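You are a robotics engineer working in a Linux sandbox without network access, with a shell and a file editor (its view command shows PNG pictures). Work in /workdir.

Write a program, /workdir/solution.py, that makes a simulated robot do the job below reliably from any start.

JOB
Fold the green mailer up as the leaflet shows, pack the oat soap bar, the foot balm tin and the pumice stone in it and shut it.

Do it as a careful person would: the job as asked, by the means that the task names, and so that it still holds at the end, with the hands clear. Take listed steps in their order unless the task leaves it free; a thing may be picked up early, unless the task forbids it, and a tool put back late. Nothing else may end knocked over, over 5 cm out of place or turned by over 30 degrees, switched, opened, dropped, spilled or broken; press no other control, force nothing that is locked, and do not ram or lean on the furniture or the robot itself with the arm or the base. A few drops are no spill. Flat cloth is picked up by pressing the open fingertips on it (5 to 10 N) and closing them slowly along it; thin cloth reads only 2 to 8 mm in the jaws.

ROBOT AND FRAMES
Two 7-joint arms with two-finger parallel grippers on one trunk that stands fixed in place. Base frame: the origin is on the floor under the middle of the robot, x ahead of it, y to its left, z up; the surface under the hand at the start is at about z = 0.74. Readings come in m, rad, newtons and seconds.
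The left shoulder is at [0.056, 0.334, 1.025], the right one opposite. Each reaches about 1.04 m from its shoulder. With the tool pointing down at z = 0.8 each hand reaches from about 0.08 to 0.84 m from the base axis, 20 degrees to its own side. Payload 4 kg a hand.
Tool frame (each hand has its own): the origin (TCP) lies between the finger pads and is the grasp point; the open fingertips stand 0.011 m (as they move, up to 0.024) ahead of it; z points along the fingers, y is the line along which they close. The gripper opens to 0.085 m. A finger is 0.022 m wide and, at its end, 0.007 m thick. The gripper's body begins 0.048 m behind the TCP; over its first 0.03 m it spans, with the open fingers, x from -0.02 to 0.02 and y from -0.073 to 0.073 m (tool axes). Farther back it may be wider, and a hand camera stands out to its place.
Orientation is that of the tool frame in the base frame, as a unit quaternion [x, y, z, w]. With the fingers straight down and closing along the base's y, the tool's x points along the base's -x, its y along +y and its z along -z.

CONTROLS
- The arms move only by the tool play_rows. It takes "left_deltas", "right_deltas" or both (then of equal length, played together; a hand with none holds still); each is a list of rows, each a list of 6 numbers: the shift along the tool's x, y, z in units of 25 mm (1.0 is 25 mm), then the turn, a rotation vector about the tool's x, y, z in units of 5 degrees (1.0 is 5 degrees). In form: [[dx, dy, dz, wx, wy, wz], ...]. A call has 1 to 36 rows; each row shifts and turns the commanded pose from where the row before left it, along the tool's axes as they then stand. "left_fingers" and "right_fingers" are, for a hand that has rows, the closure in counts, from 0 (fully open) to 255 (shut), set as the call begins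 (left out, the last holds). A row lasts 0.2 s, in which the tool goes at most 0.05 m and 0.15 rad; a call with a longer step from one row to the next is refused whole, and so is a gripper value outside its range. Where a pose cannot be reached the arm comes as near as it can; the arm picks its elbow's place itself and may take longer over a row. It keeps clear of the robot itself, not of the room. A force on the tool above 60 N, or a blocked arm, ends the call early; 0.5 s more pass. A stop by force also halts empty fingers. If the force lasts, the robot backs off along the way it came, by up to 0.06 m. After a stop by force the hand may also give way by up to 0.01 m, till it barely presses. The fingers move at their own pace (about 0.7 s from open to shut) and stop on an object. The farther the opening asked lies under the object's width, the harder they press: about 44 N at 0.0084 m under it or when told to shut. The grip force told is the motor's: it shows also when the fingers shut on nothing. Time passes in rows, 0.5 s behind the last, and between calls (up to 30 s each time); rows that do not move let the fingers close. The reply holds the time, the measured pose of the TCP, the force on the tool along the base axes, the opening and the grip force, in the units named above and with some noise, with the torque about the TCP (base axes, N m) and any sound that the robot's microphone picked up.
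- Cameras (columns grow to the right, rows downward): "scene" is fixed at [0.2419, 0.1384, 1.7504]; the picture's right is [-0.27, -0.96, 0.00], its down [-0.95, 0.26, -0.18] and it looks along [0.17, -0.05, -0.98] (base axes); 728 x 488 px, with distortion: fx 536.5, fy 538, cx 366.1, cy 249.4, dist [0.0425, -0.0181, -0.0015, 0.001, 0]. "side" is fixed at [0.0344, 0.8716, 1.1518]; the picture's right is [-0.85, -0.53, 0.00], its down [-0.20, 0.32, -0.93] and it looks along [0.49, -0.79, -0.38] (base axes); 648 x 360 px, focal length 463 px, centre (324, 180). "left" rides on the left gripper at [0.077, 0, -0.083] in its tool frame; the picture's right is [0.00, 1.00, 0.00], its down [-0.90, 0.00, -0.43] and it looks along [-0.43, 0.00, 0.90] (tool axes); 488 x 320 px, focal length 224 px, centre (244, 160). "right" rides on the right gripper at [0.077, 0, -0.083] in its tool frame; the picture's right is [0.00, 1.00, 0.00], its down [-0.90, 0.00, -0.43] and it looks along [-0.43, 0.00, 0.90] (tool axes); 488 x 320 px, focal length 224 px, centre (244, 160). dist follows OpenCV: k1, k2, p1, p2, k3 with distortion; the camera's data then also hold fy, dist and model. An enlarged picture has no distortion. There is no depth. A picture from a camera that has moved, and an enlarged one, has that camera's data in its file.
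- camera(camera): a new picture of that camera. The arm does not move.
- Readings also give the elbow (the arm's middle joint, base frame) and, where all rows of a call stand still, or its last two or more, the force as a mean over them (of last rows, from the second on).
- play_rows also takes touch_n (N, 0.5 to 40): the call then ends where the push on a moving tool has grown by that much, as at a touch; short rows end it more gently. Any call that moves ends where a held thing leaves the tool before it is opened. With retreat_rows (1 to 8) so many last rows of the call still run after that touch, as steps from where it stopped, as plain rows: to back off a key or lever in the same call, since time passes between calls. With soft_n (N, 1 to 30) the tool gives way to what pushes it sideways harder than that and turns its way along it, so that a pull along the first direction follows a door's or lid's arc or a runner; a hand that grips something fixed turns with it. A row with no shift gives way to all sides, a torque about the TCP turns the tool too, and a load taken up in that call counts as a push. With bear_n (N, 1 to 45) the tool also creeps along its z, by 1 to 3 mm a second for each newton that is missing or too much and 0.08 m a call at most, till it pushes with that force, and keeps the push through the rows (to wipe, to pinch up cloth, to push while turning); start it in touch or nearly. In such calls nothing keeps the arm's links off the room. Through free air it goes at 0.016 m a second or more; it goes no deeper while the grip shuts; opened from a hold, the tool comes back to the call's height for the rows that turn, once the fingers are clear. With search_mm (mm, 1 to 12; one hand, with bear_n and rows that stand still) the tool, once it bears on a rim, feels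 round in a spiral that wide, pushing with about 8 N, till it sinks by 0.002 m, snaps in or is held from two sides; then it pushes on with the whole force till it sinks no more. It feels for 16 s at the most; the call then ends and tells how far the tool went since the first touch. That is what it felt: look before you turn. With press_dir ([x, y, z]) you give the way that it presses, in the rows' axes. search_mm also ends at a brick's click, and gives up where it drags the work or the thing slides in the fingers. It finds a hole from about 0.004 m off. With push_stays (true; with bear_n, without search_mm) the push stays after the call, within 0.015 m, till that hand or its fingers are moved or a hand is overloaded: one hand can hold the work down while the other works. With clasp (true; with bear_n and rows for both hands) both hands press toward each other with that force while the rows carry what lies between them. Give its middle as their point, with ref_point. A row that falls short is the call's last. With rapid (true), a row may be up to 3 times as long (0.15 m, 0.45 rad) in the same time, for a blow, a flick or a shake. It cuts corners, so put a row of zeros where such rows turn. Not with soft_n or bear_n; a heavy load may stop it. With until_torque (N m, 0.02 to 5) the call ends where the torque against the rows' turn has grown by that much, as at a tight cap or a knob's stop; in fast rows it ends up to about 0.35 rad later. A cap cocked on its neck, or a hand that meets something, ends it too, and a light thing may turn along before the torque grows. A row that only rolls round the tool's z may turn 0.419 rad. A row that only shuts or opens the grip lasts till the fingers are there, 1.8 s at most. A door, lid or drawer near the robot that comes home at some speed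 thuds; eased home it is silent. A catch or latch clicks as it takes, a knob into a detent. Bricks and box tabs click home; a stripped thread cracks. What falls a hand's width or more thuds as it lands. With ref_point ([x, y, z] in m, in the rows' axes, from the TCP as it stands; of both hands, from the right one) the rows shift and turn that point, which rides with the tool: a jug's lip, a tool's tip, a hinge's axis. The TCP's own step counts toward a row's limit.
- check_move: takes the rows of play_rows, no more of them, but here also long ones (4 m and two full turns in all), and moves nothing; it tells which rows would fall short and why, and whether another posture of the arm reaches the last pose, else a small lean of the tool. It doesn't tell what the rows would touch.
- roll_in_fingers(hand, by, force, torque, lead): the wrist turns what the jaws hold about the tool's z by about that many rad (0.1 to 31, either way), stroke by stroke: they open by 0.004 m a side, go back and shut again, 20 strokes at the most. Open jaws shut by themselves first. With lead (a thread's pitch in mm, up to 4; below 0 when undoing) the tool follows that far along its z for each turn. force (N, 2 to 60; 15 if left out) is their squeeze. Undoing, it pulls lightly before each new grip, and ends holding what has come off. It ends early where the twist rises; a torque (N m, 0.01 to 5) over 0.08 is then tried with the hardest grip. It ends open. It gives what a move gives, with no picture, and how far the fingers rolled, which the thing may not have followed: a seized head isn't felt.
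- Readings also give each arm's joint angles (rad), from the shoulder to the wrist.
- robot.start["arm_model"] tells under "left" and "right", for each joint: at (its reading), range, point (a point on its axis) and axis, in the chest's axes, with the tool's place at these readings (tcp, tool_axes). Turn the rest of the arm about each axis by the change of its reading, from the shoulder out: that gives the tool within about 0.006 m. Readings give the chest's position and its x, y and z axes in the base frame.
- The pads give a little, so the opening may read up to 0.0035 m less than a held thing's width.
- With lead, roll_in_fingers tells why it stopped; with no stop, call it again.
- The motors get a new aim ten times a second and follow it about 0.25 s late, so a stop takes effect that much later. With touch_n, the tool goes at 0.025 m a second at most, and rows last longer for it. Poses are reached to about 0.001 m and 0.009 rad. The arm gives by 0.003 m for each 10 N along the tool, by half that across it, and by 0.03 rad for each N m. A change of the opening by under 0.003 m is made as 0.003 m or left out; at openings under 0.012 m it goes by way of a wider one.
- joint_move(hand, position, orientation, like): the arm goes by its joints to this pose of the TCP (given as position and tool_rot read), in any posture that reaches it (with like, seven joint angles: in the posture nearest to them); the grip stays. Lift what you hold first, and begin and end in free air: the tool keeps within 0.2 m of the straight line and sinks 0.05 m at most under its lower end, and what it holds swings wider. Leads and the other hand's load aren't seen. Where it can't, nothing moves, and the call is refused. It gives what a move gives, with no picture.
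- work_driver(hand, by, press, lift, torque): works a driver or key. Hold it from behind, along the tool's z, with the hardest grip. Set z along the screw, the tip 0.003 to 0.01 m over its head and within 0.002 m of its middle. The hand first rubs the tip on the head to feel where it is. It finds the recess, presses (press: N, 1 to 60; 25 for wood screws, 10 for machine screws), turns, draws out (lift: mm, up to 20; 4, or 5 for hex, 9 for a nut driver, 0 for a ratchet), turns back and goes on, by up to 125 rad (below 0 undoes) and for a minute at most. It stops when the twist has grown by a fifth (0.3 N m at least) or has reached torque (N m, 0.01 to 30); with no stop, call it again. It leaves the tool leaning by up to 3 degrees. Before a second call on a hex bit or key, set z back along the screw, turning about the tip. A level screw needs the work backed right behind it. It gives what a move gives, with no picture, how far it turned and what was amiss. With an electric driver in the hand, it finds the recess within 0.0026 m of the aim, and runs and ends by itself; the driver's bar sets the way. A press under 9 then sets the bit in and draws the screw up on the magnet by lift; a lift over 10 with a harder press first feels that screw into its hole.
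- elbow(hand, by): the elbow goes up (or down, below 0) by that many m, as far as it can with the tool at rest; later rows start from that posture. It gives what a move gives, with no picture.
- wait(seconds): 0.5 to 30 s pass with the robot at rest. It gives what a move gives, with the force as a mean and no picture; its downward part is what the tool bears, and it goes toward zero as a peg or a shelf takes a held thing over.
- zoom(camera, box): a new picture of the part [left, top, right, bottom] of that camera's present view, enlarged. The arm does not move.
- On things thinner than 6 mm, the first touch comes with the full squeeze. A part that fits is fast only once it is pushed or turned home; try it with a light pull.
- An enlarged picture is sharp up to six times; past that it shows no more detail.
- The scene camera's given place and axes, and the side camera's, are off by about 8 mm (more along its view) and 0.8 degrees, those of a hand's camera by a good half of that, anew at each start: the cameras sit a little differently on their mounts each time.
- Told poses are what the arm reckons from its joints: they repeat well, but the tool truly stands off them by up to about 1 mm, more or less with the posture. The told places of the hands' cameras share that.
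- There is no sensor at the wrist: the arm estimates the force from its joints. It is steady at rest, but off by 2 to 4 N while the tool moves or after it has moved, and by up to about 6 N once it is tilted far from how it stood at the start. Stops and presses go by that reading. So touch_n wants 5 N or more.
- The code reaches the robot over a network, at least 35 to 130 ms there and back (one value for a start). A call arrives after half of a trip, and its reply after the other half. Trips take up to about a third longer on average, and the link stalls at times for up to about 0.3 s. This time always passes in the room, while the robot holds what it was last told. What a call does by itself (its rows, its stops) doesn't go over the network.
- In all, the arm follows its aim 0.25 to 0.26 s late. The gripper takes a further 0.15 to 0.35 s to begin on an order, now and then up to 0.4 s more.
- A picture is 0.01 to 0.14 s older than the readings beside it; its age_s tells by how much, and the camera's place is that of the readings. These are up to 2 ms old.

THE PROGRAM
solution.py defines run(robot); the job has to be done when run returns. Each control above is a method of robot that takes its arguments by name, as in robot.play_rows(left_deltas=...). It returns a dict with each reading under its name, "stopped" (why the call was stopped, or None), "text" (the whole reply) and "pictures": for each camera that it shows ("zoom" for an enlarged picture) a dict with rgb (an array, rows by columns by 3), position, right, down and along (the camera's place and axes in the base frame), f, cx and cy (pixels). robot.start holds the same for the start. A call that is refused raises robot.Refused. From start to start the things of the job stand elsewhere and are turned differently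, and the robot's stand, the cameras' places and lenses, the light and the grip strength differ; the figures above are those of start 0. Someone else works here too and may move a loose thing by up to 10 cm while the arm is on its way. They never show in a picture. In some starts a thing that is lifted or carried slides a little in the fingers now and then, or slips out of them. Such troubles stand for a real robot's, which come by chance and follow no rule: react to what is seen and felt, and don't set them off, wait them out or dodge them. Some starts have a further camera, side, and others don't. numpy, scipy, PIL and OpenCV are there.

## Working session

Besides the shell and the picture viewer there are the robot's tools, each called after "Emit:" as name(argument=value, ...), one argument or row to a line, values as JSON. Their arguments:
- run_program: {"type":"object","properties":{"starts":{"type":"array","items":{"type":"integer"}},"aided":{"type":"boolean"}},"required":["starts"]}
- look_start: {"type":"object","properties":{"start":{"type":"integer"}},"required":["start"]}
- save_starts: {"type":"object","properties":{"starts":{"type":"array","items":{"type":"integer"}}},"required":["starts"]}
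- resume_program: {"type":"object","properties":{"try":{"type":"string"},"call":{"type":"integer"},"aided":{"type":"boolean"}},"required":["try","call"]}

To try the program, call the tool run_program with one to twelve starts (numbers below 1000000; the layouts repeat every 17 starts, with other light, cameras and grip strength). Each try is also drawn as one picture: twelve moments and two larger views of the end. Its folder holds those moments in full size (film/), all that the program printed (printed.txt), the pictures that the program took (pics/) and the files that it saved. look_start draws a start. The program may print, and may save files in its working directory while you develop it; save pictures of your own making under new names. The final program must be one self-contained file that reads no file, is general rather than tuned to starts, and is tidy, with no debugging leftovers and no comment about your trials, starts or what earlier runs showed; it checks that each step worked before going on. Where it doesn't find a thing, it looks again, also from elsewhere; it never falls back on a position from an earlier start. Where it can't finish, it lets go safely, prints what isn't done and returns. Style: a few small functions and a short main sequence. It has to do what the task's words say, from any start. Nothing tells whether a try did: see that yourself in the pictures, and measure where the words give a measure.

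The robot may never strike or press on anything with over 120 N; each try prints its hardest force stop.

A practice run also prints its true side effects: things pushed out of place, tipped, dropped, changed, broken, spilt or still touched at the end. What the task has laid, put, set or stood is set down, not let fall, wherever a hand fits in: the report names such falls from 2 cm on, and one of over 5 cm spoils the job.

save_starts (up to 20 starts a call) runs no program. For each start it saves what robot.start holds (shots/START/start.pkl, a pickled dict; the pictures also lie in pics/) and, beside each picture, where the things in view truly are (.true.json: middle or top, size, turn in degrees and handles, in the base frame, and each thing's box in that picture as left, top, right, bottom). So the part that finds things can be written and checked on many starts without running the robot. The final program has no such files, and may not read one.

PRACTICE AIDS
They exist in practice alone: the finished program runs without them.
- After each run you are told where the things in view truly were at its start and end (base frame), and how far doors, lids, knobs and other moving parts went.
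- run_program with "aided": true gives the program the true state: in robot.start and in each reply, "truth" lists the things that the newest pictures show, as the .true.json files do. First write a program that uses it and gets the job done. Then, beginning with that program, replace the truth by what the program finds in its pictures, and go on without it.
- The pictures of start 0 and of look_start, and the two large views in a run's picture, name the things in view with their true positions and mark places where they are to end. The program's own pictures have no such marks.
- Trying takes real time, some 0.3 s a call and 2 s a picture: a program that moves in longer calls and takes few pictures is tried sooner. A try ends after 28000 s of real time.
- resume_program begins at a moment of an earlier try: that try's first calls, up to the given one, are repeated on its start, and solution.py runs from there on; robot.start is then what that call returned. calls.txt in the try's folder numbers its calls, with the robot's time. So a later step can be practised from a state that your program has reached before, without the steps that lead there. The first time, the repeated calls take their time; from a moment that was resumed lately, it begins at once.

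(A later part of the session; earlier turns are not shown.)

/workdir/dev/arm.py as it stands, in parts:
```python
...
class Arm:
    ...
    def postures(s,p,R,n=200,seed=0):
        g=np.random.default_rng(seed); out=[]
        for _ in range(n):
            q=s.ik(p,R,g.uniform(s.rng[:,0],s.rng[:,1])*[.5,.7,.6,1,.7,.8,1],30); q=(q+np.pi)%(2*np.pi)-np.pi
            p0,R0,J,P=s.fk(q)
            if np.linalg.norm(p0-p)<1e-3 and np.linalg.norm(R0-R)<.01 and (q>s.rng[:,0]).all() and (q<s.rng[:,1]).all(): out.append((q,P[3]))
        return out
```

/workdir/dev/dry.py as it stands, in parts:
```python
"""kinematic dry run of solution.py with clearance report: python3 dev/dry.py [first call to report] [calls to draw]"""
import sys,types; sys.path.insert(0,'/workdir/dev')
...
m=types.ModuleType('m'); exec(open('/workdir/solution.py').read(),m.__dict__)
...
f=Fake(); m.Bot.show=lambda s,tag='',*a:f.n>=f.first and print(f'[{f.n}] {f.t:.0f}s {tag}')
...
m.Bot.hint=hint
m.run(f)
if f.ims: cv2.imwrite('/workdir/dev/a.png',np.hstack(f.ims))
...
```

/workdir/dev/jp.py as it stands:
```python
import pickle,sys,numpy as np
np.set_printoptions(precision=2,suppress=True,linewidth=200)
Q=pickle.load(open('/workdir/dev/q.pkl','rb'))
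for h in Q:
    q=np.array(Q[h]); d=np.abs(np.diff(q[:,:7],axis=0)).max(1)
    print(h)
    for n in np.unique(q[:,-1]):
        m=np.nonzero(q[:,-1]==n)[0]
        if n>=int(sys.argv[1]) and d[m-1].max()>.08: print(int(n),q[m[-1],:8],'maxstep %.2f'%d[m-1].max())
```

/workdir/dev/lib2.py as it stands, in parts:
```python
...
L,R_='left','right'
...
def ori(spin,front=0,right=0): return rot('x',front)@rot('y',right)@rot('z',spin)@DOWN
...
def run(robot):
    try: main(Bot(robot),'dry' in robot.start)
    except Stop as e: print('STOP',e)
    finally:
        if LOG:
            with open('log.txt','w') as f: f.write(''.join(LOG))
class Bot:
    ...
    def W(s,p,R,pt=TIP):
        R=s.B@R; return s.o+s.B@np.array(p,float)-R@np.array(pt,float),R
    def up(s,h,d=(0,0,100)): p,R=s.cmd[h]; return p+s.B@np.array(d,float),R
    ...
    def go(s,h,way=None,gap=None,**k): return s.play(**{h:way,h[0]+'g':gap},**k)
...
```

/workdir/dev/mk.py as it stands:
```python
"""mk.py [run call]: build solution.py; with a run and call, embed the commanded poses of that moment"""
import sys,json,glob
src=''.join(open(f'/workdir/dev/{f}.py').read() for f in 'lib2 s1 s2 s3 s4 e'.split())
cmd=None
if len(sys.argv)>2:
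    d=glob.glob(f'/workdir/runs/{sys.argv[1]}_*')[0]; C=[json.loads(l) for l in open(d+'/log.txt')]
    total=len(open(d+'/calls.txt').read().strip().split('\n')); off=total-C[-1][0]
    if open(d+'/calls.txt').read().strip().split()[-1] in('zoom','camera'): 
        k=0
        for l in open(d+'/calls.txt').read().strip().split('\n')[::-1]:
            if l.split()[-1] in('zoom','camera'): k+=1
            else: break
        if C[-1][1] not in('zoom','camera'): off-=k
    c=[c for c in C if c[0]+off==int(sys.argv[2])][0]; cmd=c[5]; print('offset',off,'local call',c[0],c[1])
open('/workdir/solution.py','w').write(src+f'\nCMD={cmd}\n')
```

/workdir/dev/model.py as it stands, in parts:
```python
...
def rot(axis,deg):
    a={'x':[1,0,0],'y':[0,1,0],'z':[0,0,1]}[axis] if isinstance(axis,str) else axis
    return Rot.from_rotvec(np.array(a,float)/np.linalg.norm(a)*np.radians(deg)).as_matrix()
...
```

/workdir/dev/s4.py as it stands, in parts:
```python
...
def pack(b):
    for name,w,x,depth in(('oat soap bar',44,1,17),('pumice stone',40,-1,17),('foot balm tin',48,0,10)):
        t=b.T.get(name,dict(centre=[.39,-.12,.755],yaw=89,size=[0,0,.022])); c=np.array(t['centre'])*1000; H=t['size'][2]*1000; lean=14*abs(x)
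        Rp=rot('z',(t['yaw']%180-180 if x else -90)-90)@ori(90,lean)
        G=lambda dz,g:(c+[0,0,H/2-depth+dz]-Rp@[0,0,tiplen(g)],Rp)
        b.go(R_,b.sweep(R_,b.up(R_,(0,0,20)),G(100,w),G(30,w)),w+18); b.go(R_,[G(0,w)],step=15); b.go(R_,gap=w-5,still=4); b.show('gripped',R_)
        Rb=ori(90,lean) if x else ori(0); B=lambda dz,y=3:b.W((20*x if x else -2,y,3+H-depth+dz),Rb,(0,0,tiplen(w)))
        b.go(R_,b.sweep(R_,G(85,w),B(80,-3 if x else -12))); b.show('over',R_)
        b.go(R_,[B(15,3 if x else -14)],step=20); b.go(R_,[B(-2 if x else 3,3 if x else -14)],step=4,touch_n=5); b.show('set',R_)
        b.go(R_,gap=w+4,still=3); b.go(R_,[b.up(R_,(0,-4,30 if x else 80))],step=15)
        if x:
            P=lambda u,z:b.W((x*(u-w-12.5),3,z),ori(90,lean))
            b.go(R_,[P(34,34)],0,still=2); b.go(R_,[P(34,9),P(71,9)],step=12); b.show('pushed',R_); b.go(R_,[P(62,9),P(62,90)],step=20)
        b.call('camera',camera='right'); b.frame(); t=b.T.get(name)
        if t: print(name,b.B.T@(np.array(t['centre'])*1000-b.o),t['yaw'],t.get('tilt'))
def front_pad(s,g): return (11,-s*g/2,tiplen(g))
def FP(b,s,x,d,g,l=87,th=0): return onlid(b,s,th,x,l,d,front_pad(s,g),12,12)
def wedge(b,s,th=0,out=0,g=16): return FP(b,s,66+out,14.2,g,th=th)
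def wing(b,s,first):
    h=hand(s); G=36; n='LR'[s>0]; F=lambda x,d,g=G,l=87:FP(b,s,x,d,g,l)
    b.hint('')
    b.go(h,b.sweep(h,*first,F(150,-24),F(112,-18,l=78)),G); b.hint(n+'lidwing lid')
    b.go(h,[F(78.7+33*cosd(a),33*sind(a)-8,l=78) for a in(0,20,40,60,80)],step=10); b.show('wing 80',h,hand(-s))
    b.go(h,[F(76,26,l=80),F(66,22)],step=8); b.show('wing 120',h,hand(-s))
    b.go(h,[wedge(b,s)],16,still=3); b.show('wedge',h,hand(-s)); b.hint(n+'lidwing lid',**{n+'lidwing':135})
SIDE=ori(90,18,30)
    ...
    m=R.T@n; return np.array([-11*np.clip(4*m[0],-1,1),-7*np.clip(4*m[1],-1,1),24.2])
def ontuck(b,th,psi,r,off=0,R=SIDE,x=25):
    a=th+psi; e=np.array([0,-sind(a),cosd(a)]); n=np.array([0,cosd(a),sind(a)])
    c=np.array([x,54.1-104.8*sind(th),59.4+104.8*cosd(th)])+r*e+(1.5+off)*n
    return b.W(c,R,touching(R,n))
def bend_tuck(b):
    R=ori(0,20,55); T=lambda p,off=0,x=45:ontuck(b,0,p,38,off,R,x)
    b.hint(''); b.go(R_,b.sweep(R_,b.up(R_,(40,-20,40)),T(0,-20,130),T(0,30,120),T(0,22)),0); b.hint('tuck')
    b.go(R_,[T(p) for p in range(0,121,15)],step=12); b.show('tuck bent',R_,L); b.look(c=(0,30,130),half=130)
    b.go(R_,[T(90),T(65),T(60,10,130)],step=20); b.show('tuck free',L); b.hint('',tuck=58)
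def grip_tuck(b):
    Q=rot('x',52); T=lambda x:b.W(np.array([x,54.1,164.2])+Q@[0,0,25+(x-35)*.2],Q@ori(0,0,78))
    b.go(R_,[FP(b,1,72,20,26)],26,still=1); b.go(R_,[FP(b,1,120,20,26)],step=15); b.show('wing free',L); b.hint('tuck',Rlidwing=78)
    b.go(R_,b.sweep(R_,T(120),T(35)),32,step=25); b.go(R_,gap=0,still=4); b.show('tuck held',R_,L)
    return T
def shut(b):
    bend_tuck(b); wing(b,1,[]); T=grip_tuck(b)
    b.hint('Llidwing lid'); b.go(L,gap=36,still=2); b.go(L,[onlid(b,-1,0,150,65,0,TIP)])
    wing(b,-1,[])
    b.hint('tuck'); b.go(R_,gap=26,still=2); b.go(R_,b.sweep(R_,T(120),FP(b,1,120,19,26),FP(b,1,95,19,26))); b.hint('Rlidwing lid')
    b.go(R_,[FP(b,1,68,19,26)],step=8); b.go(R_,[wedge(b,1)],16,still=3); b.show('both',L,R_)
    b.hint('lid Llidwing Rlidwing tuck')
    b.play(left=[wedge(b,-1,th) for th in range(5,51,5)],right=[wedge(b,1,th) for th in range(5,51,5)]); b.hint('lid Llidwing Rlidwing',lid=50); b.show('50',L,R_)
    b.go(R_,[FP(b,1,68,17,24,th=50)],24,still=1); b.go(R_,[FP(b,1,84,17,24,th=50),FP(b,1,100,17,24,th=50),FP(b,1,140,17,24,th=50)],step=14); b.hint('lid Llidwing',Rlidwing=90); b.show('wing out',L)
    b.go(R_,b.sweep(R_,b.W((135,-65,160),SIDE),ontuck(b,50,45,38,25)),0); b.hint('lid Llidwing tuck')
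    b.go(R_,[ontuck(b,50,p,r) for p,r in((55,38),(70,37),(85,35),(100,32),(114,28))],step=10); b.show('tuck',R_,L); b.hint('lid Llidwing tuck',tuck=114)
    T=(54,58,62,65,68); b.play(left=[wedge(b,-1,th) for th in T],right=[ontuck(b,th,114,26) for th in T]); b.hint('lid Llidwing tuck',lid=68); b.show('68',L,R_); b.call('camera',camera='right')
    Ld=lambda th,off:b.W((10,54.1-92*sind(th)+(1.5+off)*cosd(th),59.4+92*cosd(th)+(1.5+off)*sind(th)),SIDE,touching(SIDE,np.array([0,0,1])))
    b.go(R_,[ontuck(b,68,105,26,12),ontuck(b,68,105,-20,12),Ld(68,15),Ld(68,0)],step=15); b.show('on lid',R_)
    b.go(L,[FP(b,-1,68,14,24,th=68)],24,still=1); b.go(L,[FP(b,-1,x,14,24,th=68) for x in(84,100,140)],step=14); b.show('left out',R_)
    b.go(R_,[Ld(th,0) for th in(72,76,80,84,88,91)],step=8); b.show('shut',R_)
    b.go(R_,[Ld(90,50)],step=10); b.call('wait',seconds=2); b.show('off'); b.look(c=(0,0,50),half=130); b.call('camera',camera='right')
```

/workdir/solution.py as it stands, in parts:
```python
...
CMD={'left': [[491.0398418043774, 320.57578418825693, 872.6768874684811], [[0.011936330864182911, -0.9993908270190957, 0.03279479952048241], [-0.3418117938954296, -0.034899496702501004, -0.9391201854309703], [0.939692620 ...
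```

```bash
cd /workdir && cat dev/arm.py; python3 - <<'E'
import json
for l in open('/workdir/runs/027_start0/log.txt'):
    c=json.loads(l)
    if c[0] in(1,4,5,17,33,35,39,42,46,47,50,53): print(c[0],[round(v,2) for v in c[3]['left_joint angles']],c[3]['left_elbow'],[round(v,2) for v in c[3]['right_joint angles']],c[3]['right_elbow'])
E
```

```text
import pickle,numpy as np
from scipy.spatial.transform import Rotation as Rot
S0=pickle.load(open('/workdir/shots/0/start.pkl','rb')); CH=np.array(S0['chest position'])
class Arm:
    def __init__(s,h,st=S0):
        m=st['arm_model'][h]; s.h=h; s.at=np.array(m['at']); s.rng=np.array(m['range']); s.pt=np.array(m['point'])+CH; s.ax=np.array(m['axis']); s.ax/=np.linalg.norm(s.ax,axis=1)[:,None]
        s.tcp=np.array(m['tcp'])+CH; s.R=Rot.from_matrix(np.array(m['tool_axes']).T).as_matrix(); s.q=s.at.copy()
    def fk(s,q):
        R=np.eye(3); t=np.zeros(3); P=[];A=[]
        for i in range(7):
            P.append(R@s.pt[i]+t); A.append(R@s.ax[i]); r=Rot.from_rotvec(s.ax[i]*(q[i]-s.at[i])).as_matrix()
            t=t+R@(s.pt[i]-r@s.pt[i]); R=R@r
        p=R@s.tcp+t; P=np.array(P);A=np.array(A)
        return p,R@s.R,np.vstack([np.cross(A,p-P).T,A.T]),P
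    def ik(s,p,R,q=None,n=4,lam=1e-4,bias=None):
        q=(s.q if q is None else q).copy()
        for _ in range(n):
            p0,R0,J,P=s.fk(q); e=np.r_[p-p0,Rot.from_matrix(R@R0.T).as_rotvec()]
            Jp=J.T@np.linalg.inv(J@J.T+lam*np.eye(6)); d=Jp@e
            if bias is not None: d+=(np.eye(7)-Jp@J)@bias(q,P,J)
            q+=d*min(1,.4/max(abs(d).max(),1e-9))
        return q
    def postures(s,p,R,n=200,seed=0):
        g=np.random.default_rng(seed); out=[]
        for _ in range(n):
            q=s.ik(p,R,g.uniform(s.rng[:,0],s.rng[:,1])*[.5,.7,.6,1,.7,.8,1],30); q=(q+np.pi)%(2*np.pi)-np.pi
            p0,R0,J,P=s.fk(q)
            if np.linalg.norm(p0-p)<1e-3 and np.linalg.norm(R0-R)<.01 and (q>s.rng[:,0]).all() and (q<s.rng[:,1]).all(): out.append((q,P[3]))
        return out
4 [-1.22, 1.58, -1.4, 1.6, 0.32, 1.12, 1.6] [0.194, 0.7292, 1.0271] [0.19, 0.95, -0.71, 1.62, 0.85, 1.11, 0.29] [0.395, -0.272, 1.272]
5 [-1.22, 1.58, -1.4, 1.6, 0.32, 1.12, 1.6] [0.194, 0.7292, 1.0271] [0.68, 1.11, -0.99, 1.08, 1.13, 1.34, 1.58] [0.3559, -0.1, 1.2159]
17 [-1.22, 1.58, -1.4, 1.6, 0.32, 1.12, 1.6] [0.194, 0.729, 1.0269] [0.79, 1.17, -0.95, 0.88, 1.11, 1.39, 1.66] [0.336, -0.0611, 1.195]
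33 [-1.22, 1.58, -1.4, 1.6, 0.32, 1.12, 1.6] [0.194, 0.7289, 1.0269] [0.78, 1.15, -0.78, 0.73, 0.7, 1.45, 0.33] [0.3372, -0.067, 1.2019]
35 [-1.22, 1.58, -1.4, 1.6, 0.32, 1.12, 1.6] [0.194, 0.7289, 1.0269] [-0.36, 1.61, -1.43, 1.61, 0.62, 0.41, 1.07] [0.4489, -0.49, 1.0147]
39 [-1.22, 1.58, -1.39, 1.6, 0.32, 1.12, 1.6] [0.1941, 0.7288, 1.027] [-0.26, 1.54, -1.37, 1.67, 0.62, 0.25, 1.0] [0.464, -0.446, 1.044]
42 [-1.18, 1.58, -1.41, 1.36, 0.29, 1.32, 1.66] [0.2129, 0.7219, 1.0262] [-0.26, 1.54, -1.36, 1.67, 0.62, 0.24, 0.99] [0.463, -0.4479, 1.0461]
46 [-1.22, 1.56, -1.4, 1.62, 0.31, 1.11, 1.6] [0.1932, 0.7291, 1.0339] [-0.26, 1.54, -1.37, 1.66, 0.62, 0.26, 1.0] [0.4641, -0.4462, 1.042]
47 [-1.57, 1.91, -1.49, 1.98, 0.68, 0.89, 2.21] [0.0479, 0.7288, 0.8908] [-0.02, 1.3, -0.79, 2.1, 0.72, -0.83, 1.55] [0.464, -0.3462, 1.143]
50 [-1.57, 1.91, -1.49, 1.98, 0.68, 0.89, 2.21] [0.0491, 0.7291, 0.892] [-0.24, 1.3, -0.75, 2.2, 0.93, -0.8, 1.51] [0.4509, -0.4331, 1.1428]
53 [-1.57, 1.91, -1.49, 1.98, 0.68, 0.89, 2.21] [0.0491, 0.7291, 0.892] [0.6, 0.61, -0.54, 1.73, 0.71, 0.33, 1.68] [0.2601, -0.1998, 1.371]
```

```bash
cd /workdir && cat > /tmp/t.py <<'E'
import sys; sys.path.insert(0,'/workdir/dev')
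from model import *; from arm import *
np.set_printoptions(precision=2,suppress=True,linewidth=200)
DOWN=np.diag([-1.,1,-1]); ori=lambda s,f=0,r=0:rot('x',f)@rot('y',r)@rot('z',s)@DOWN
B=rot('z',-90); a=Arm('right')
for o in([440,220,740],[480,340,740],[440,150,740]):
  R=B@rot('z',12)@ori(0,0,78); p=(o+B@[190,60,170])/1000
  P=a.postures(p,R,60); P=[x for x in P if x[0][1]>0 and abs(x[0][2])<1.5 and x[1][2]>1.25]
  for q,e in sorted(P,key=lambda x:-x[1][2])[:6]: print(o,q,e)
E
python3 /tmp/t.py
```

```text
[440, 150, 740] [-0.    1.    0.02  1.65 -1.29  1.5   2.67] [ 0.41 -0.34  1.25]
[440, 150, 740] [ 0.03  1.    0.07  1.65 -1.31  1.54  2.68] [ 0.41 -0.32  1.25]
```

```bash
cd /workdir && cat > /tmp/t.py <<'E'
import sys; sys.path.insert(0,'/workdir/dev')
from model import *; from arm import *
np.set_printoptions(precision=2,suppress=True,linewidth=200)
DOWN=np.diag([-1.,1,-1]); ori=lambda s,f=0,r=0:rot('x',f)@rot('y',r)@rot('z',s)@DOWN
B=rot('z',-90); a=Arm('right')
for o in([440,220,740],[480,340,740],[440,150,740]):
  R=B@rot('z',12)@ori(0,0,78); p=(o+B@[190,60,170])/1000
  for like in([0,1,0,1.6,-1.3,1.5,2.6],[0,1,0,1.6,1.3,-1.5,-.4],[0,1,-.4,1.6,1.3,-1.2,0]):
    q=a.ik(p,R,np.array(like,float),40); print(o,q,a.fk(q)[3][3])
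  R0=B@ori(0,10,25); q0=a.ik((o+B@[70,-20,230])/1000,R0,np.array([.6,1.1,-.9,.9,.8,1.3,.3]),40); print('from',q0)
  for t in np.linspace(0,1,6):
    p,R,_,P=a.fk(q0+(q-q0)*t); print('   ',B.T@(p*1000-o),B.T@R[:,2])
E
python3 /tmp/t.py
```

```text
[440, 220, 740] [ 0.1   1.01 -0.04  1.63 -1.38  1.4   2.63] [ 0.41 -0.3   1.25]
[440, 220, 740] [ 0.18  1.01  0.08  1.63  1.71 -1.49 -0.5 ] [ 0.41 -0.27  1.25]
[440, 220, 740] [-0.03  1.03 -0.25  1.62  1.88 -1.26 -0.55] [ 0.42 -0.34  1.24]
from [ 0.22  0.73 -1.08  1.58  0.8   0.79  0.12]
    [ 70. -20. 230.] [-0.42  0.16 -0.89]
    [ 48.83  95.35 223.58] [-0.6   0.33 -0.73]
    [ 52.26 162.15 221.55] [-0.75  0.37 -0.55]
    [ 74.24 172.73 210.01] [-0.87  0.28 -0.4 ]
    [118.24 133.27 187.94] [-0.95  0.07 -0.3 ]
    [190.  60. 170.] [-0.96 -0.2  -0.21]
[480, 340, 740] [ 0.28  1.1  -0.08  1.36 -1.47  1.29  2.43] [ 0.42 -0.23  1.22]
[480, 340, 740] [ 0.34  1.09  0.02  1.36  1.6  -1.35 -0.7 ] [ 0.41 -0.21  1.22]
[480, 340, 740] [ 0.18  1.12 -0.28  1.35  1.8  -1.16 -0.73] [ 0.43 -0.27  1.21]
from [ 0.53  0.93 -0.99  1.09  0.82  0.99  0.21]
    [ 70. -20. 230.] [-0.42  0.16 -0.89]
    [ 51.54 104.16 227.13] [-0.59  0.38 -0.71]
    [ 53.01 174.04 233.44] [-0.74  0.45 -0.5 ]
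    [ 70.59 182.42 226.45] [-0.87  0.35 -0.34]
    [112.8  138.32 200.06] [-0.96  0.11 -0.26]
    [190.  60. 170.] [-0.96 -0.2  -0.21]
[440, 150, 740] [-0.01  1.    0.01  1.65 -1.28  1.49  2.66] [ 0.41 -0.34  1.25]
[440, 150, 740] [ 0.07  1.    0.13  1.65  1.8  -1.58 -0.46] [ 0.41 -0.31  1.25]
[440, 150, 740] [-0.14  1.02 -0.2   1.64  1.97 -1.35 -0.53] [ 0.41 -0.39  1.25]
from [ 0.    0.66 -1.17  1.74  0.75  0.73  0.2 ]
    [ 70. -20. 230.] [-0.42  0.16 -0.89]
    [ 49.63 105.74 230.37] [-0.61  0.35 -0.72]
    [ 54.77 178.4  232.78] [-0.75  0.41 -0.52]
    [ 76.35 188.73 221.19] [-0.87  0.32 -0.38]
    [118.55 143.16 194.22] [-0.95  0.09 -0.29]
    [190.  60. 170.] [-0.96 -0.2  -0.21]
```

```bash
cd /workdir && python3 - <<'E'
s=open('dev/mk.py').read()
s=s.replace("cmd=None","cmd=None; q0=None").replace("cmd=c[5];","cmd=c[5]; q0={h:c[3][h+'_joint angles'] for h in cmd};").replace("CMD={cmd}\\n'","CMD={cmd}\\nQ0={q0}\\n'")
open('dev/mk.py','w').write(s)
s=open('dev/dry.py').read()
s=s.replace("m.run(f)","""if m.Q0 and 'full' not in __import__('os').environ:
    del f.start['dry']; f.x=442; m.Bot.call=lambda s,name,**k:getattr(s.robot,name)(**k)
    for h,q in m.Q0.items(): f.arm[h].q=np.array(q); f.P[h][0]=np.array(m.CMD[h][0]); f.P[h][1]=np.array(m.CMD[h][1])
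    f.A=dict(LoW=90,LWt=90,LiW=90,RoW=90,RWt=90,RiW=90,bW=90,fW=90,lid=0,RfE=90,RbE=90,LfE=90,LbE=90)
m.run(f)""")
open('dev/dry.py','w').write(s)
s=open('dev/s4.py').read()
s=s.replace("R=ori(0,20,55); T=lambda p,off=0,x=45:","R=ori(0,10,15); T=lambda p,off=0,x=0:").replace("T(0,-20,130),T(0,30,120),T(0,22))","b.W((0,30,250),R),b.W((0,80,245),R),T(0,20))").replace("T(60,10,130)]","T(58,10),b.W((60,0,240),R)]").replace("b.up(R_,(40,-20,40))","b.up(R_,(0,-10,90))")
s=s.replace("bend_tuck(b); wing(b,1,[])","bend_tuck(b); wing(b,1,[b.W((170,30,200),ori(0,0,50))])").replace("R=SIDE,x=25","R=SIDE,x=-30").replace("b.W((10,54.1-92","b.W((-10,54.1-92").replace("b.W((135,-65,160),SIDE),","b.W((135,-55,170),SIDE),b.W((40,-50,195),SIDE),")
open('dev/s4.py','w').write(s)
E
python3 dev/mk.py 026 114; python3 dev/dry.py 31 2>&1 | tail -50; python3 dev/jp.py 28
```

```text
offset 101 local call 13 play_rows
  call 31/9 rows: R.fing+/tuck 0@8
[32] 63s tuck bent
[33] 65s tuck free
[35] 71s wing 80
[36] 72s wing 120
[37] 74s wedge
[39] 76s wing free
[41] 81s tuck held
[45] 87s wing 80
[46] 89s wing 120
[47] 90s wedge
  call 49/11 rows: R.pad+/Rlidwing 3@10
[51] 97s both
[52] 99s 50
  call 53/2 rows: R.pad+/tuck -1@0, R.fing+/tuck -1@0
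  call 54/7 rows: R.pad+/tuck -1@0, R.fing+/tuck 1@0
[54] 102s wing out
[56] 109s tuck
[57] 110s 68
[58] 113s on lid
[60] 116s left out
[61] 118s shut
[62] 120s off
left min [-1.6, 1.58, -1.62, 1.11, 0.26, 1.11, 1.6, 0.86] 
   max [-1.07, 1.99, -1.4, 1.96, 0.77, 1.69, 2.6, 1.03] j6 min at 32.0 j6 max at 44.0 j4 max at 57.0
right min [-0.5, 0.33, -1.63, 0.79, 0.57, -0.66, 0.07, 0.91] 
   max [1.2, 1.87, 0.05, 2.31, 1.22, 1.56, 1.71, 1.42] j6 min at 40.0 j6 max at 31.0 j4 max at 55.0
left
43 [-1.33  1.58 -1.4   1.52  0.32  1.34  1.67  1.03] maxstep 0.11
44 [-1.07  1.68 -1.42  1.23  0.26  1.57  1.75  0.99] maxstep 0.12
right
31 [ 0.54  0.89 -0.89  1.05  0.75  1.16  0.29  1.29] maxstep 0.11
34 [-0.39  1.84 -1.6   1.56  0.65  0.66  1.24  0.92] maxstep 0.21
40 [-0.12  1.31 -1.    2.08  0.76 -0.66  1.58  1.14] maxstep 0.20
49 [-0.39  1.86 -1.63  1.71  0.84  0.57  1.04  0.91] maxstep 0.22
52 [-0.11  1.26 -0.83  2.1   0.99 -0.58  1.37  1.16] maxstep 0.21
55 [ 0.95  0.59 -0.28  1.72  0.68  0.3   1.49  1.38] maxstep 0.14
```

```bash
cd /workdir && python3 dev/dry.py 70 41 51 53 57 >/dev/null 2>&1
```

```text
(no output)
```

View /workdir/dev/a.png

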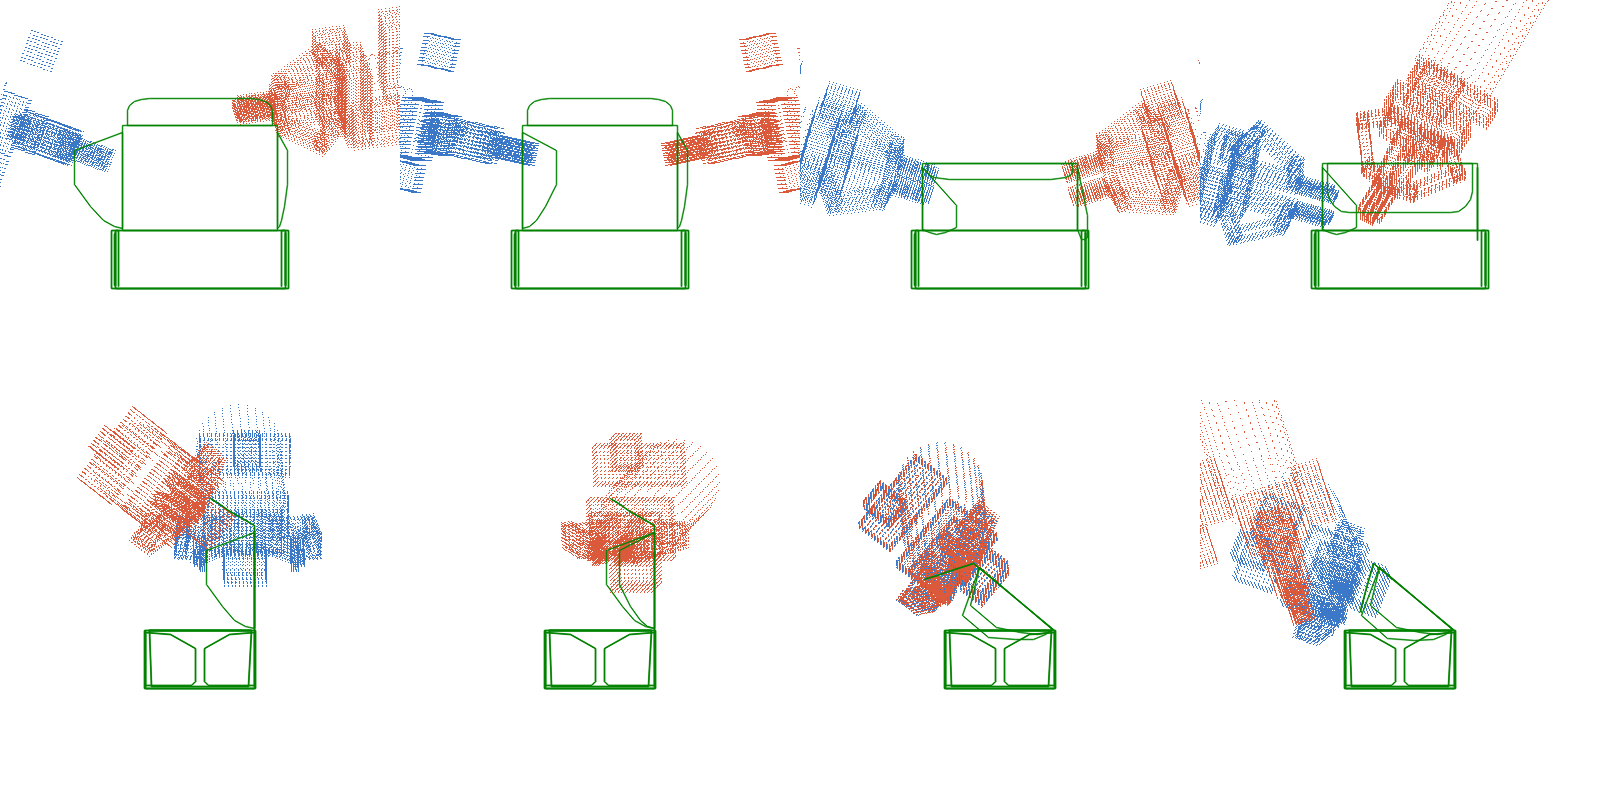

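```bash
cd /workdir && sed -i "s/f.x=442; m.Bot.call=lambda s,name,\*\*k:getattr(s.robot,name)(\*\*k)/f.x=442; f.start=f.reply(); m.Bot.call=lambda s,name,**k:getattr(s.robot,name)(**k)/" dev/dry.py; python3 dev/dry.py 31 2>&1 | tail -50; python3 dev/jp.py 28
```

```text
[32] 63s tuck bent
[33] 65s tuck free
[35] 71s wing 80
[36] 72s wing 120
[37] 74s wedge
[39] 76s wing free
  call 40/12 rows: R.link-/Rlidwing 1@11, R.knuck-/Rlidwing -0@11
[41] 81s tuck held
[45] 87s wing 80
[46] 89s wing 120
[47] 90s wedge
  call 48/3 rows: R.link-/Rlidwing 2@0, R.knuck-/Rlidwing 1@0
[51] 97s both
[52] 99s 50
[54] 102s wing out
[56] 109s tuck
  call 57/5 rows: L.fing+/LWt 3@4, L.fing+/LiW 3@4
[57] 110s 68
[58] 113s on lid
  call 59/2 rows: L.fing+/LWt 3@0, L.fing+/LiW 3@0
  call 60/7 rows: L.fing+/LoW 2@0, L.fing+/LWt 2@0
[60] 116s left out
[61] 118s shut
[62] 120s off
left min [-1.5, 1.58, -1.64, 0.91, 0.25, 1.11, 1.6, 0.87] 
   max [-0.95, 1.97, -1.4, 1.86, 0.75, 1.77, 2.62, 1.03] j6 min at 32.0 j6 max at 44.0 j4 max at 57.0
right min [-0.5, 0.43, -1.64, 0.64, 0.55, -0.47, 0.17, 0.92] 
   max [0.98, 1.85, -0.15, 2.19, 1.38, 1.62, 1.61, 1.41] j6 min at 40.0 j6 max at 31.0 j4 max at 55.0
left
43 [-1.23  1.59 -1.41  1.39  0.31  1.37  1.68  1.02] maxstep 0.13
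44 [-0.96  1.68 -1.43  1.05  0.25  1.64  1.77  0.98] maxstep 0.14
right
31 [ 0.54  0.96 -0.88  0.9   0.75  1.22  0.39  1.27] maxstep 0.13
34 [-0.35  1.82 -1.62  1.4   0.57  0.76  1.34  0.93] maxstep 0.19
40 [-0.19  1.39 -1.11  1.96  0.83 -0.47  1.56  1.11] maxstep 0.18
49 [-0.35  1.84 -1.64  1.55  0.71  0.66  1.18  0.92] maxstep 0.19
52 [-0.22  1.38 -1.    1.97  1.11 -0.33  1.33  1.11] maxstep 0.18
55 [ 0.72  0.67 -0.53  1.64  0.89  0.4   1.42  1.36] maxstep 0.18
```

```bash
cd /workdir && sed -i 's/T(120),T(35))/T(120),T(42))/' dev/s4.py && python3 dev/mk.py 026 114
```

```text
offset 101 local call 13 play_rows
```

Emit:
resume_program(
  try="runs/026_start0",
  call=114,
  aided=true,
)

```text
start 0: the program ran to its end; ended at 333 s after 61 calls; force stops 0; side effects: gift mailer lid is still touched; gift mailer left dust is still touched; picture: runs/028_start0/film.png
truly, at the start (base frame, m): green mailer middle [0.405, 0.232, 0.741], turned -72.0 degrees; oat soap bar middle [0.469, -0.124, 0.755], turned 89.0 degrees; green mailer inside top [0.409, 0.233, 0.743], turned -72.0 degrees; foot balm tin middle [0.391, -0.122, 0.754], turned 89.0 degrees; pumice stone middle [0.313, -0.12, 0.755], turned 89.0 degrees; green mailer left lid wing middle [0.533, 0.376, 0.741], turned to 0.0 degrees (shut 90.0, open 0.0); green mailer left back ear middle [0.45, 0.361, 0.741], turned to 0.0 degrees (shut 90.0, open 0.0); green mailer lid middle [0.562, 0.282, 0.741], turned to -0.0 degrees (shut 90.0, open 0.0); gift tray middle [0.391, -0.122, 0.746], turned 89.0 degrees; green mailer back wall middle [0.485, 0.258, 0.741], turned to -0.0 degrees (shut 90.0, open 0.0); green mailer tuck flap middle [0.636, 0.306, 0.741], turned to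 -0.0 degrees (shut 90.0, open 0.0); green mailer left outer wall middle [0.37, 0.344, 0.741], turned to -0.0 degrees (shut 90.0, open 0.0); green mailer left wall top middle [0.36, 0.375, 0.741], turned to 0.0 degrees (shut 90.0, open 0.0); green mailer right inner wall middle [0.461, 0.059, 0.741], turned to 0.0 degrees (shut 90.0, open 0.0); green mailer left inner wall middle [0.35, 0.405, 0.741], turned to 0.0 degrees (shut 90.0, open 0.0); green mailer right lid wing middle [0.592, 0.189, 0.741], turned to 0.0 degrees (shut 90.0, open 0.0)
truly, at the end (base frame, m): green mailer middle [0.44, 0.224, 0.741], turned -86.0 degrees; oat soap bar middle [0.447, 0.169, 0.754], turned -176.0 degrees; green mailer inside top [0.444, 0.225, 0.743], turned -86.0 degrees; foot balm tin middle [0.425, 0.227, 0.754], turned 92.0 degrees; pumice stone middle [0.441, 0.277, 0.754], turned -179.0 degrees; green mailer left lid wing middle [0.435, 0.298, 0.82], turned to 97.9 degrees (shut 90.0, open 0.0); green mailer left wall top middle [0.435, 0.309, 0.8], turned to 87.6 degrees (shut 90.0, open 0.0); green mailer left outer wall middle [0.434, 0.313, 0.771], turned to 89.5 degrees (shut 90.0, open 0.0); green mailer left inner wall middle [0.435, 0.305, 0.771], turned to 91.7 degrees (shut 90.0, open 0.0); green mailer lid middle [0.454, 0.225, 0.835], turned to 46.4 degrees (shut 90.0, open 0.0); green mailer tuck flap middle [0.39, 0.221, 0.866], turned to 51.5 degrees (shut 90.0, open 0.0); green mailer right lid wing middle [0.445, 0.147, 0.82], turned to 87.8 degrees (shut 90.0, open 0.0); green mailer right wall top middle [0.446, 0.139, 0.8], turned to 87.4 degrees (shut 90.0, open 0.0); green mailer front wall middle [0.386, 0.221, 0.77], turned to 89.4 degrees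 (shut 90.0, open 0.0); green mailer back wall middle [0.493, 0.228, 0.771], turned to 91.3 degrees (shut 90.0, open 0.0); green mailer right outer wall middle [0.446, 0.136, 0.771], turned to 89.5 degrees (shut 90.0, open 0.0)
truly, parts that move: green mailer left lid wing turns from 90 (shut) to 0 (open) degrees: 0 at the start, -0.7 to 118.7 on the way, 97.9 at the end; green mailer left back ear turns from 90 (shut) to 0 (open) degrees: 0 at the start, 0 to 0 on the way, 0 at the end; green mailer lid turns from 90 (shut) to 0 (open) degrees: -0 at the start, -0 to 47.4 on the way, 46.4 at the end; green mailer back wall turns from 90 (shut) to 0 (open) degrees: -0 at the start, -0 to 91.3 on the way, 91.3 at the end; green mailer tuck flap turns from 90 (shut) to 0 (open) degrees: -0 at the start, -1.5 to 112.8 on the way, 51.5 at the end; green mailer left outer wall turns from 90 (shut) to 0 (open) degrees: -0 at the start, -0 to 89.5 on the way, 89.5 at the end; green mailer left wall top turns from 90 (shut) to 0 (open) degrees: 0 at the start, 0 to 87.6 on the way, 87.6 at the end; green mailer right inner wall turns from 90 (shut) to 0 (open) degrees: 0 at the start, 0 to 92 on the way, 91.9 at the end
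W=92 LoW=90 RWt=87 RbE=90 bW=90 fW=89 tuck=57
[41] 297s wing 80 |r tip[ 83.6  46.5 126.2] F[2. 3. 4.] g36/0 |l tip[-68.   55.2 123.8] F[-4.  2. -2.] g3/38 | ![-3. -2.  2.] -90 LWt=88 LiW=92 Llidwing=2 LoW=90 RWt=87 RbE=90 RiW=92 Rlidwing=67 RoW=90 tuck=57
[42] 298s wing 120 |r tip[ 64.1  48.6 135.3] F[2. 0. 1.] g36/1 |l tip[-67.8  55.8 124.2] F[-4.  2. -2.] g3/39 | ![-2.  1.  2.] -89 LWt=88 LiW=92 LoW=90 RWt=87 RbE=90 RiW=92 Rlidwing=113 RoW=90 tuck=57
[43] 299s wedge |r tip[ 66.5  47.7 135.5] F[0. 1. 3.] g17/3 |l tip[-66.4  54.8 123.6] F[-3.  2. -2.] g3/38 | ![0. 0. 2.] -88 LWt=88 LiW=92 LoW=90 RWt=87 RbE=90 RiW=92 Rlidwing=126 RoW=90 tuck=57
[45] 302s wing free |l tip[-66.4  54.9 124. ] F[-1.  1. -2.] g3/38 | ![0. 0. 2.] -88 LWt=88 LiW=92 LoW=90 RWt=87 RbE=90 RiW=92 Rlidwing=65 RoW=90 tuck=57
[47] 308s tuck held |r tip[ 42.2  32.3 181.1] F[-1.  2.  6.] g3/38 |l tip[-66.3  54.8 123.9] F[-1.  1. -3.] g3/39 | ![0. 0. 2.] -88 LWt=88 LiW=92 LoW=90 RWt=87 RbE=90 RiW=92 Rlidwing=65 bW=90 tuck=52
[51] 315s wing 80 |l tip[-85.5  48.3 125.7] F[-3.  1. -3.] g36/1 |r tip[ 42.9  32.1 181.1] F[2. 2. 6.] g3/38 | ![ 1. -0.  2.] -88 LWt=88 LiW=92 Llidwing=69 LoW=90 RWt=87 RbE=90 RiW=92 Rlidwing=65 bW=90 tuck=52
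[52] 316s wing 120 |l tip[-66.2  50.2 134.6] F[-4. -1. -5.] g36/1 |r tip[ 43.2  33.3 181. ] F[2. 3. 6.] g3/38 | ![1. 1. 2.] -88 LWt=88 LiW=92 Llidwing=109 LoW=90 RWt=87 RbE=90 RiW=92 Rlidwing=65 bW=90 tuck=53
[53] 318s wedge |l tip[-68.2  48.6 135.4] F[-1. -1. -4.] g17/2 |r tip[ 42.8  32.8 181. ] F[1. 3. 6.] g3/38 | ![1. 2. 2.] -88 LWt=88 LiW=92 Llidwing=119 LoW=90 RWt=87 RbE=90 RiW=92 Rlidwing=65 bW=90 lid=1 tuck=52
[57] 325s both |l tip[-68.8  49.  135.1] F[-2.  0. -4.] g17/2 |r tip[ 67.7  47.8 135.9] F[2. 2. 4.] g17/3 | ![1. 3. 1.] -89 LWt=88 LiW=92 Llidwing=116 LoW=90 RWt=87 RbE=90 RiW=92 Rlidwing=127 RoW=90 lid=2 tuck=52
[58] 328s 50 |l tip[-68.8  -7.  103.5] F[-2.  3. -2.] g17/2 |r tip[ 67.9  -8.2 104.6] F[1. 2. 4.] g17/2 | ![ 2. -0.  1.] -88 LWt=88 LiW=92 Llidwing=114 LoW=90 RWt=87 RbE=90 RfE=90 RiW=92 Rlidwing=128 RoW=90 lid=47
[60] 331s wing out |l tip[-69.   -7.  104.2] F[-2.  3. -1.] g17/2 | ![ 2. -0.  1.] -87 LWt=88 LiW=92 Llidwing=112 LoW=90 RWt=87 RfE=90 RiW=92 Rlidwing=88 RoW=90 lid=47 tuck=52
   >61 stopped in row 10 (left hand): the held thing left the tool; the commanded pose is now the measured one
    left [-1.4  1.8 -1.6  1.8  0.6  1.2  2.3] elbow [12. 73. 92.]
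    right [ 0.1  0.6 -0.8  2.1  0.8 -0.1  1.6] elbow [ 29. -32. 138.]
STOP stopped
```

```bash
cd /workdir && cut -c1-150 runs/028_start0/printed.txt | grep -E 'pushed|^oat|^pum|^foot|set|tuck bent|tuck free'; cat runs/028_start0/calls.txt | tail -30 | tr '\n' ';'; python3 - <<'E'
import json,numpy as np
for l in open('/workdir/runs/028_start0/log.txt'):
    c=json.loads(l); T={t['name']:t for t in c[4] or []}
    if 'oat soap bar' in T and c[0]>6 and c[0]%4==0: print(c[0],T['oat soap bar']['centre'],T.get('green mailer',{}).get('centre'))
E
```

```text
[7] 232s set |r tip[22.2  4.6 22.6] F[ 2.  0. -0.] g43/16 | ![0. 1. 1.] -88 LWt=88 LiW=92 RWt=87 RfE=90 RiW=92 RoW=90 bW=90 fW=89 tuck=1
[11] 239s pushed |r tip[14.3  2.8  8.7] F[-0.  0.  1.] g0/34 | ![0. 1. 1.] -88 LWt=88 LiW=92 LoW=90 RWt=87 RfE=90 RiW=92 RoW=90 bW=90 fW=89
oat soap bar [49.1  3.3 15. ] -178.0 0
[19] 256s set |r tip[-20.2   3.3   8.4] F[ 1. -0.  1.] g40/22 | ![0. 0. 1.] -88 LWt=88 LiW=92 LoW=90 RWt=87 RiW=92 RoW=90 bW=90 fW=89 tuck=1
[23] 263s pushed |r tip[-17.9   2.9   8.2] F[-0.  1.  0.] g0/36 | ![0. 0. 1.] -88 LWt=88 LiW=92 LoW=90 RWt=87 RiW=92 RoW=90 bW=90 fW=89 tuck=1
pumice stone [-50.9   4.8  14. ] 180.0 0
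[31] 278s set |r tip[ -1.6 -13.9  17.4] F[2. 1. 0.] g48/17 | ![1. 1. 2.] -87 LWt=88 LiW=92 LoW=90 RWt=87 RiW=92 RoW=90 bW=90 fW=90 tuck=-2
foot balm tin [ -2.5 -13.9  14. ] 90.0 0
[36] 287s tuck bent |r tip[-10.9  12.  152.3] F[-0.  2.  4.] g0/35 |l tip[-66.7  54.4 123.9] F[-2.  1. -2.] g3/39 | ![-2. -3.  2.] -90 LWt=88 LiW=92 L
[39] 291s tuck free |l tip[-66.5  55.1 124. ] F[-1.  2. -3.] g3/39 | ![0. 0. 2.] -88 LWt=88 LiW=92 LoW=90 RWt=87 RbE=90 bW=90 fW=89 tuck=57
146 279.4 s play_rows;147 281.3 s play_rows;148 281.4 s camera;149 284.6 s play_rows;150 287.4 s play_rows;151 287.6 s camera;152 287.7 s zoom;153 290.9 s play_rows;154 293.9 s play_rows;155 296.6 s play_rows;156 298.0 s play_rows;157 299.4 s play_rows;158 300.4 s play_rows;159 301.9 s play_rows;160 305.6 s play_rows;161 307.9 s play_rows;162 309.5 s play_rows;163 310.5 s play_rows;164 312.1 s play_rows;165 314.8 s play_rows;166 316.2 s play_rows;167 317.6 s play_rows;168 319.3 s play_rows;169 322.1 s play_rows;170 323.6 s play_rows;171 325.2 s play_rows;172 327.8 s play_rows;173 328.9 s play_rows;174 330.9 s play_rows;175 333.3 s play_rows;8 [0.445, 0.209, 0.755] [0.441, 0.231, 0.742]
12 [0.446, 0.182, 0.755] [0.441, 0.231, 0.742]
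16 [0.446, 0.182, 0.754] [0.441, 0.231, 0.742]
20 [0.446, 0.182, 0.754] [0.441, 0.231, 0.742]
24 [0.448, 0.175, 0.755] [0.441, 0.231, 0.742]
28 [0.448, 0.175, 0.755] [0.441, 0.231, 0.742]
32 [0.446, 0.175, 0.755] [0.44, 0.23, 0.742]
36 [0.441, 0.177, 0.755] [0.437, 0.233, 0.742]
40 [0.446, 0.175, 0.755] [0.44, 0.231, 0.742]
44 [0.446, 0.176, 0.755] [0.44, 0.232, 0.742]
48 [0.446, 0.175, 0.754] [0.44, 0.231, 0.741]
52 [0.446, 0.174, 0.754] [0.441, 0.23, 0.742]
56 [0.448, 0.175, 0.755] [0.443, 0.231, 0.742]
60 [0.447, 0.173, 0.754] [0.44, 0.229, 0.741]
```

```bash
cd /workdir && python3 - <<'E'
s=open('dev/s4.py').read()
s=s.replace("(('oat soap bar',44,1,17),('pumice stone',40,-1,17),","(('pumice stone',40,-1,17),('oat soap bar',44,1,17),")
s=s.replace("b.W((20*x if x else -2,","b.W((22*x if x else -1,")
s=s.replace("b.go(R_,[B(15,3 if x else -14)],step=20); b.go(R_,[B(-2 if x else 3,3 if x else -14)],step=4,touch_n=5)","y=3 if x else -14; b.go(R_,[B(50,y),B(30,y),B(15,y),B(6,y),B(0 if x else 3,y)])")
s=s.replace("P(34,34)],0,still=2); b.go(R_,[P(34,9),P(71,9)]","P(19+w/2,34)],0,still=2); b.go(R_,[P(19+w/2,9),P(71+x,9)]")
s=s.replace("def wedge(b,s,th=0,out=0,g=16): return FP(b,s,66+out,14.2,g,th=th)","WG={1:16,-1:14}\ndef wedge(b,s,th=0): return FP(b,s,65 if s>0 else 57,WG[s]-1.8,WG[s],th=th)")
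s=s.replace("F(66,22)],step=8)","F(65 if s>0 else 57,21)],step=8)").replace("[wedge(b,s)],16,still=3","[wedge(b,s)],WG[s],still=3")
s=s.replace("th=th)\ndef wing","th=th)\ndef wing").replace("front_pad(s,g),12,12)","front_pad(s,g),12,6)")
s=s.replace("[FP(b,-1,68,14,24,th=68)],24,still=1); b.go(L,[FP(b,-1,x,14,24,th=68) for x in(84,100,140)]","[FP(b,-1,60,13,24,th=68)],24,still=1); b.go(L,[FP(b,-1,x,13,24,th=68) for x in(84,100,140)]")
open('dev/s4.py','w').write(s)
E
python3 dev/mk.py 026 114; python3 dev/dry.py 0 2>&1 | grep -v '^\['; python3 dev/jp.py 25
```

```text
offset 101 local call 13 play_rows
  call 4/17 rows: ** L.pad+/R.knuck+ 15@16
  call 5/5 rows: ** L.pad+/R.knuck+ 7@0, ** L.fing+/R.knuck+ 5@1
  call 6/4 rows: R.knuck+/LWt 2@0, R.knuck+/LiW 2@0, ** L.pad+/R.knuck+ 16@0
  call 7/3 rows: ** L.pad+/R.knuck+ 11@0, ** L.fing+/R.knuck+ 9@1
  call 10/6 rows: ** L.pad+/R.knuck+ 17@2
  call 16/4 rows: R.knuck-/RWt 1@0, R.link-/RiW 4@0, R.knuck-/RiW 1@0
  call 17/3 rows: R.link-/RWt 4@0, R.knuck-/RWt 3@0, R.link-/RiW 4@0, R.knuck-/RiW 3@0
  call 18/3 rows: ** L.pad+/R.knuck+ 14@0
  call 19/6 rows: ** L.pad+/R.knuck+ 17@0
  call 24/10 rows: R.knuck+/tuck -1@9
  call 25/5 rows: R.knuck+/lid -1@0, R.knuck+/tuck -0@0, ** L.pad+/R.cam 1@3, ** L.fing+/R.cam 1@2, R.link-/fW -1@3, R.knuck-/fW 1@4
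  call 26/4 rows: R.fing-/fW 0@0, R.link-/fW -0@0, R.knuck+/lid -1@0, ** L.fing+/R.cam 2@0
  call 27/6 rows: R.fing-/fW -1@0, R.knuck+/lid -1@0, ** L.fing+/R.cam 1@0, R.knuck+/tuck 1@3, ** L.pad+/R.cam 12@2
  call 37/12 rows: R.link-/Rlidwing -0@11, R.knuck-/Rlidwing 1@11
  call 45/3 rows: R.link-/Rlidwing 1@0, R.knuck-/Rlidwing 2@0
  call 56/2 rows: L.fing+/LWt 4@0, L.fing+/LiW 4@0
  call 57/7 rows: L.fing+/LoW 3@0, L.fing+/LWt 2@0, L.fing+/LiW 2@0
left min [-1.53, 1.58, -1.63, 1.05, 0.24, 1.1, 1.6, 0.83] 
   max [-1.04, 2.05, -1.4, 1.86, 0.73, 1.63, 2.65, 1.03] j6 min at 54.0 j6 max at 41.0 j4 max at 54.0
right min [-0.5, 0.41, -1.59, 0.64, 0.55, -0.51, 0.08, 0.93] 
   max [1.02, 1.81, -0.09, 2.24, 1.21, 1.62, 1.79, 1.41] j6 min at 49.0 j6 max at 28.0 j4 max at 52.0
left
40 [-1.23  1.59 -1.41  1.39  0.31  1.37  1.68  1.02] maxstep 0.13
41 [-1.05  1.68 -1.43  1.18  0.25  1.5   1.73  0.98] maxstep 0.13
right
28 [ 0.54  0.96 -0.88  0.9   0.75  1.22  0.39  1.27] maxstep 0.12
31 [-0.4   1.81 -1.57  1.54  0.63  0.57  1.24  0.93] maxstep 0.19
37 [-0.21  1.38 -1.1   1.97  0.84 -0.48  1.55  1.11] maxstep 0.14
46 [-0.4   1.8  -1.55  1.68  0.75  0.45  1.09  0.94] maxstep 0.15
49 [-0.21  1.42 -0.95  2.02  0.99 -0.51  1.48  1.09] maxstep 0.12
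52 [ 0.8   0.64 -0.4   1.65  0.7   0.35  1.57  1.36] maxstep 0.14
```

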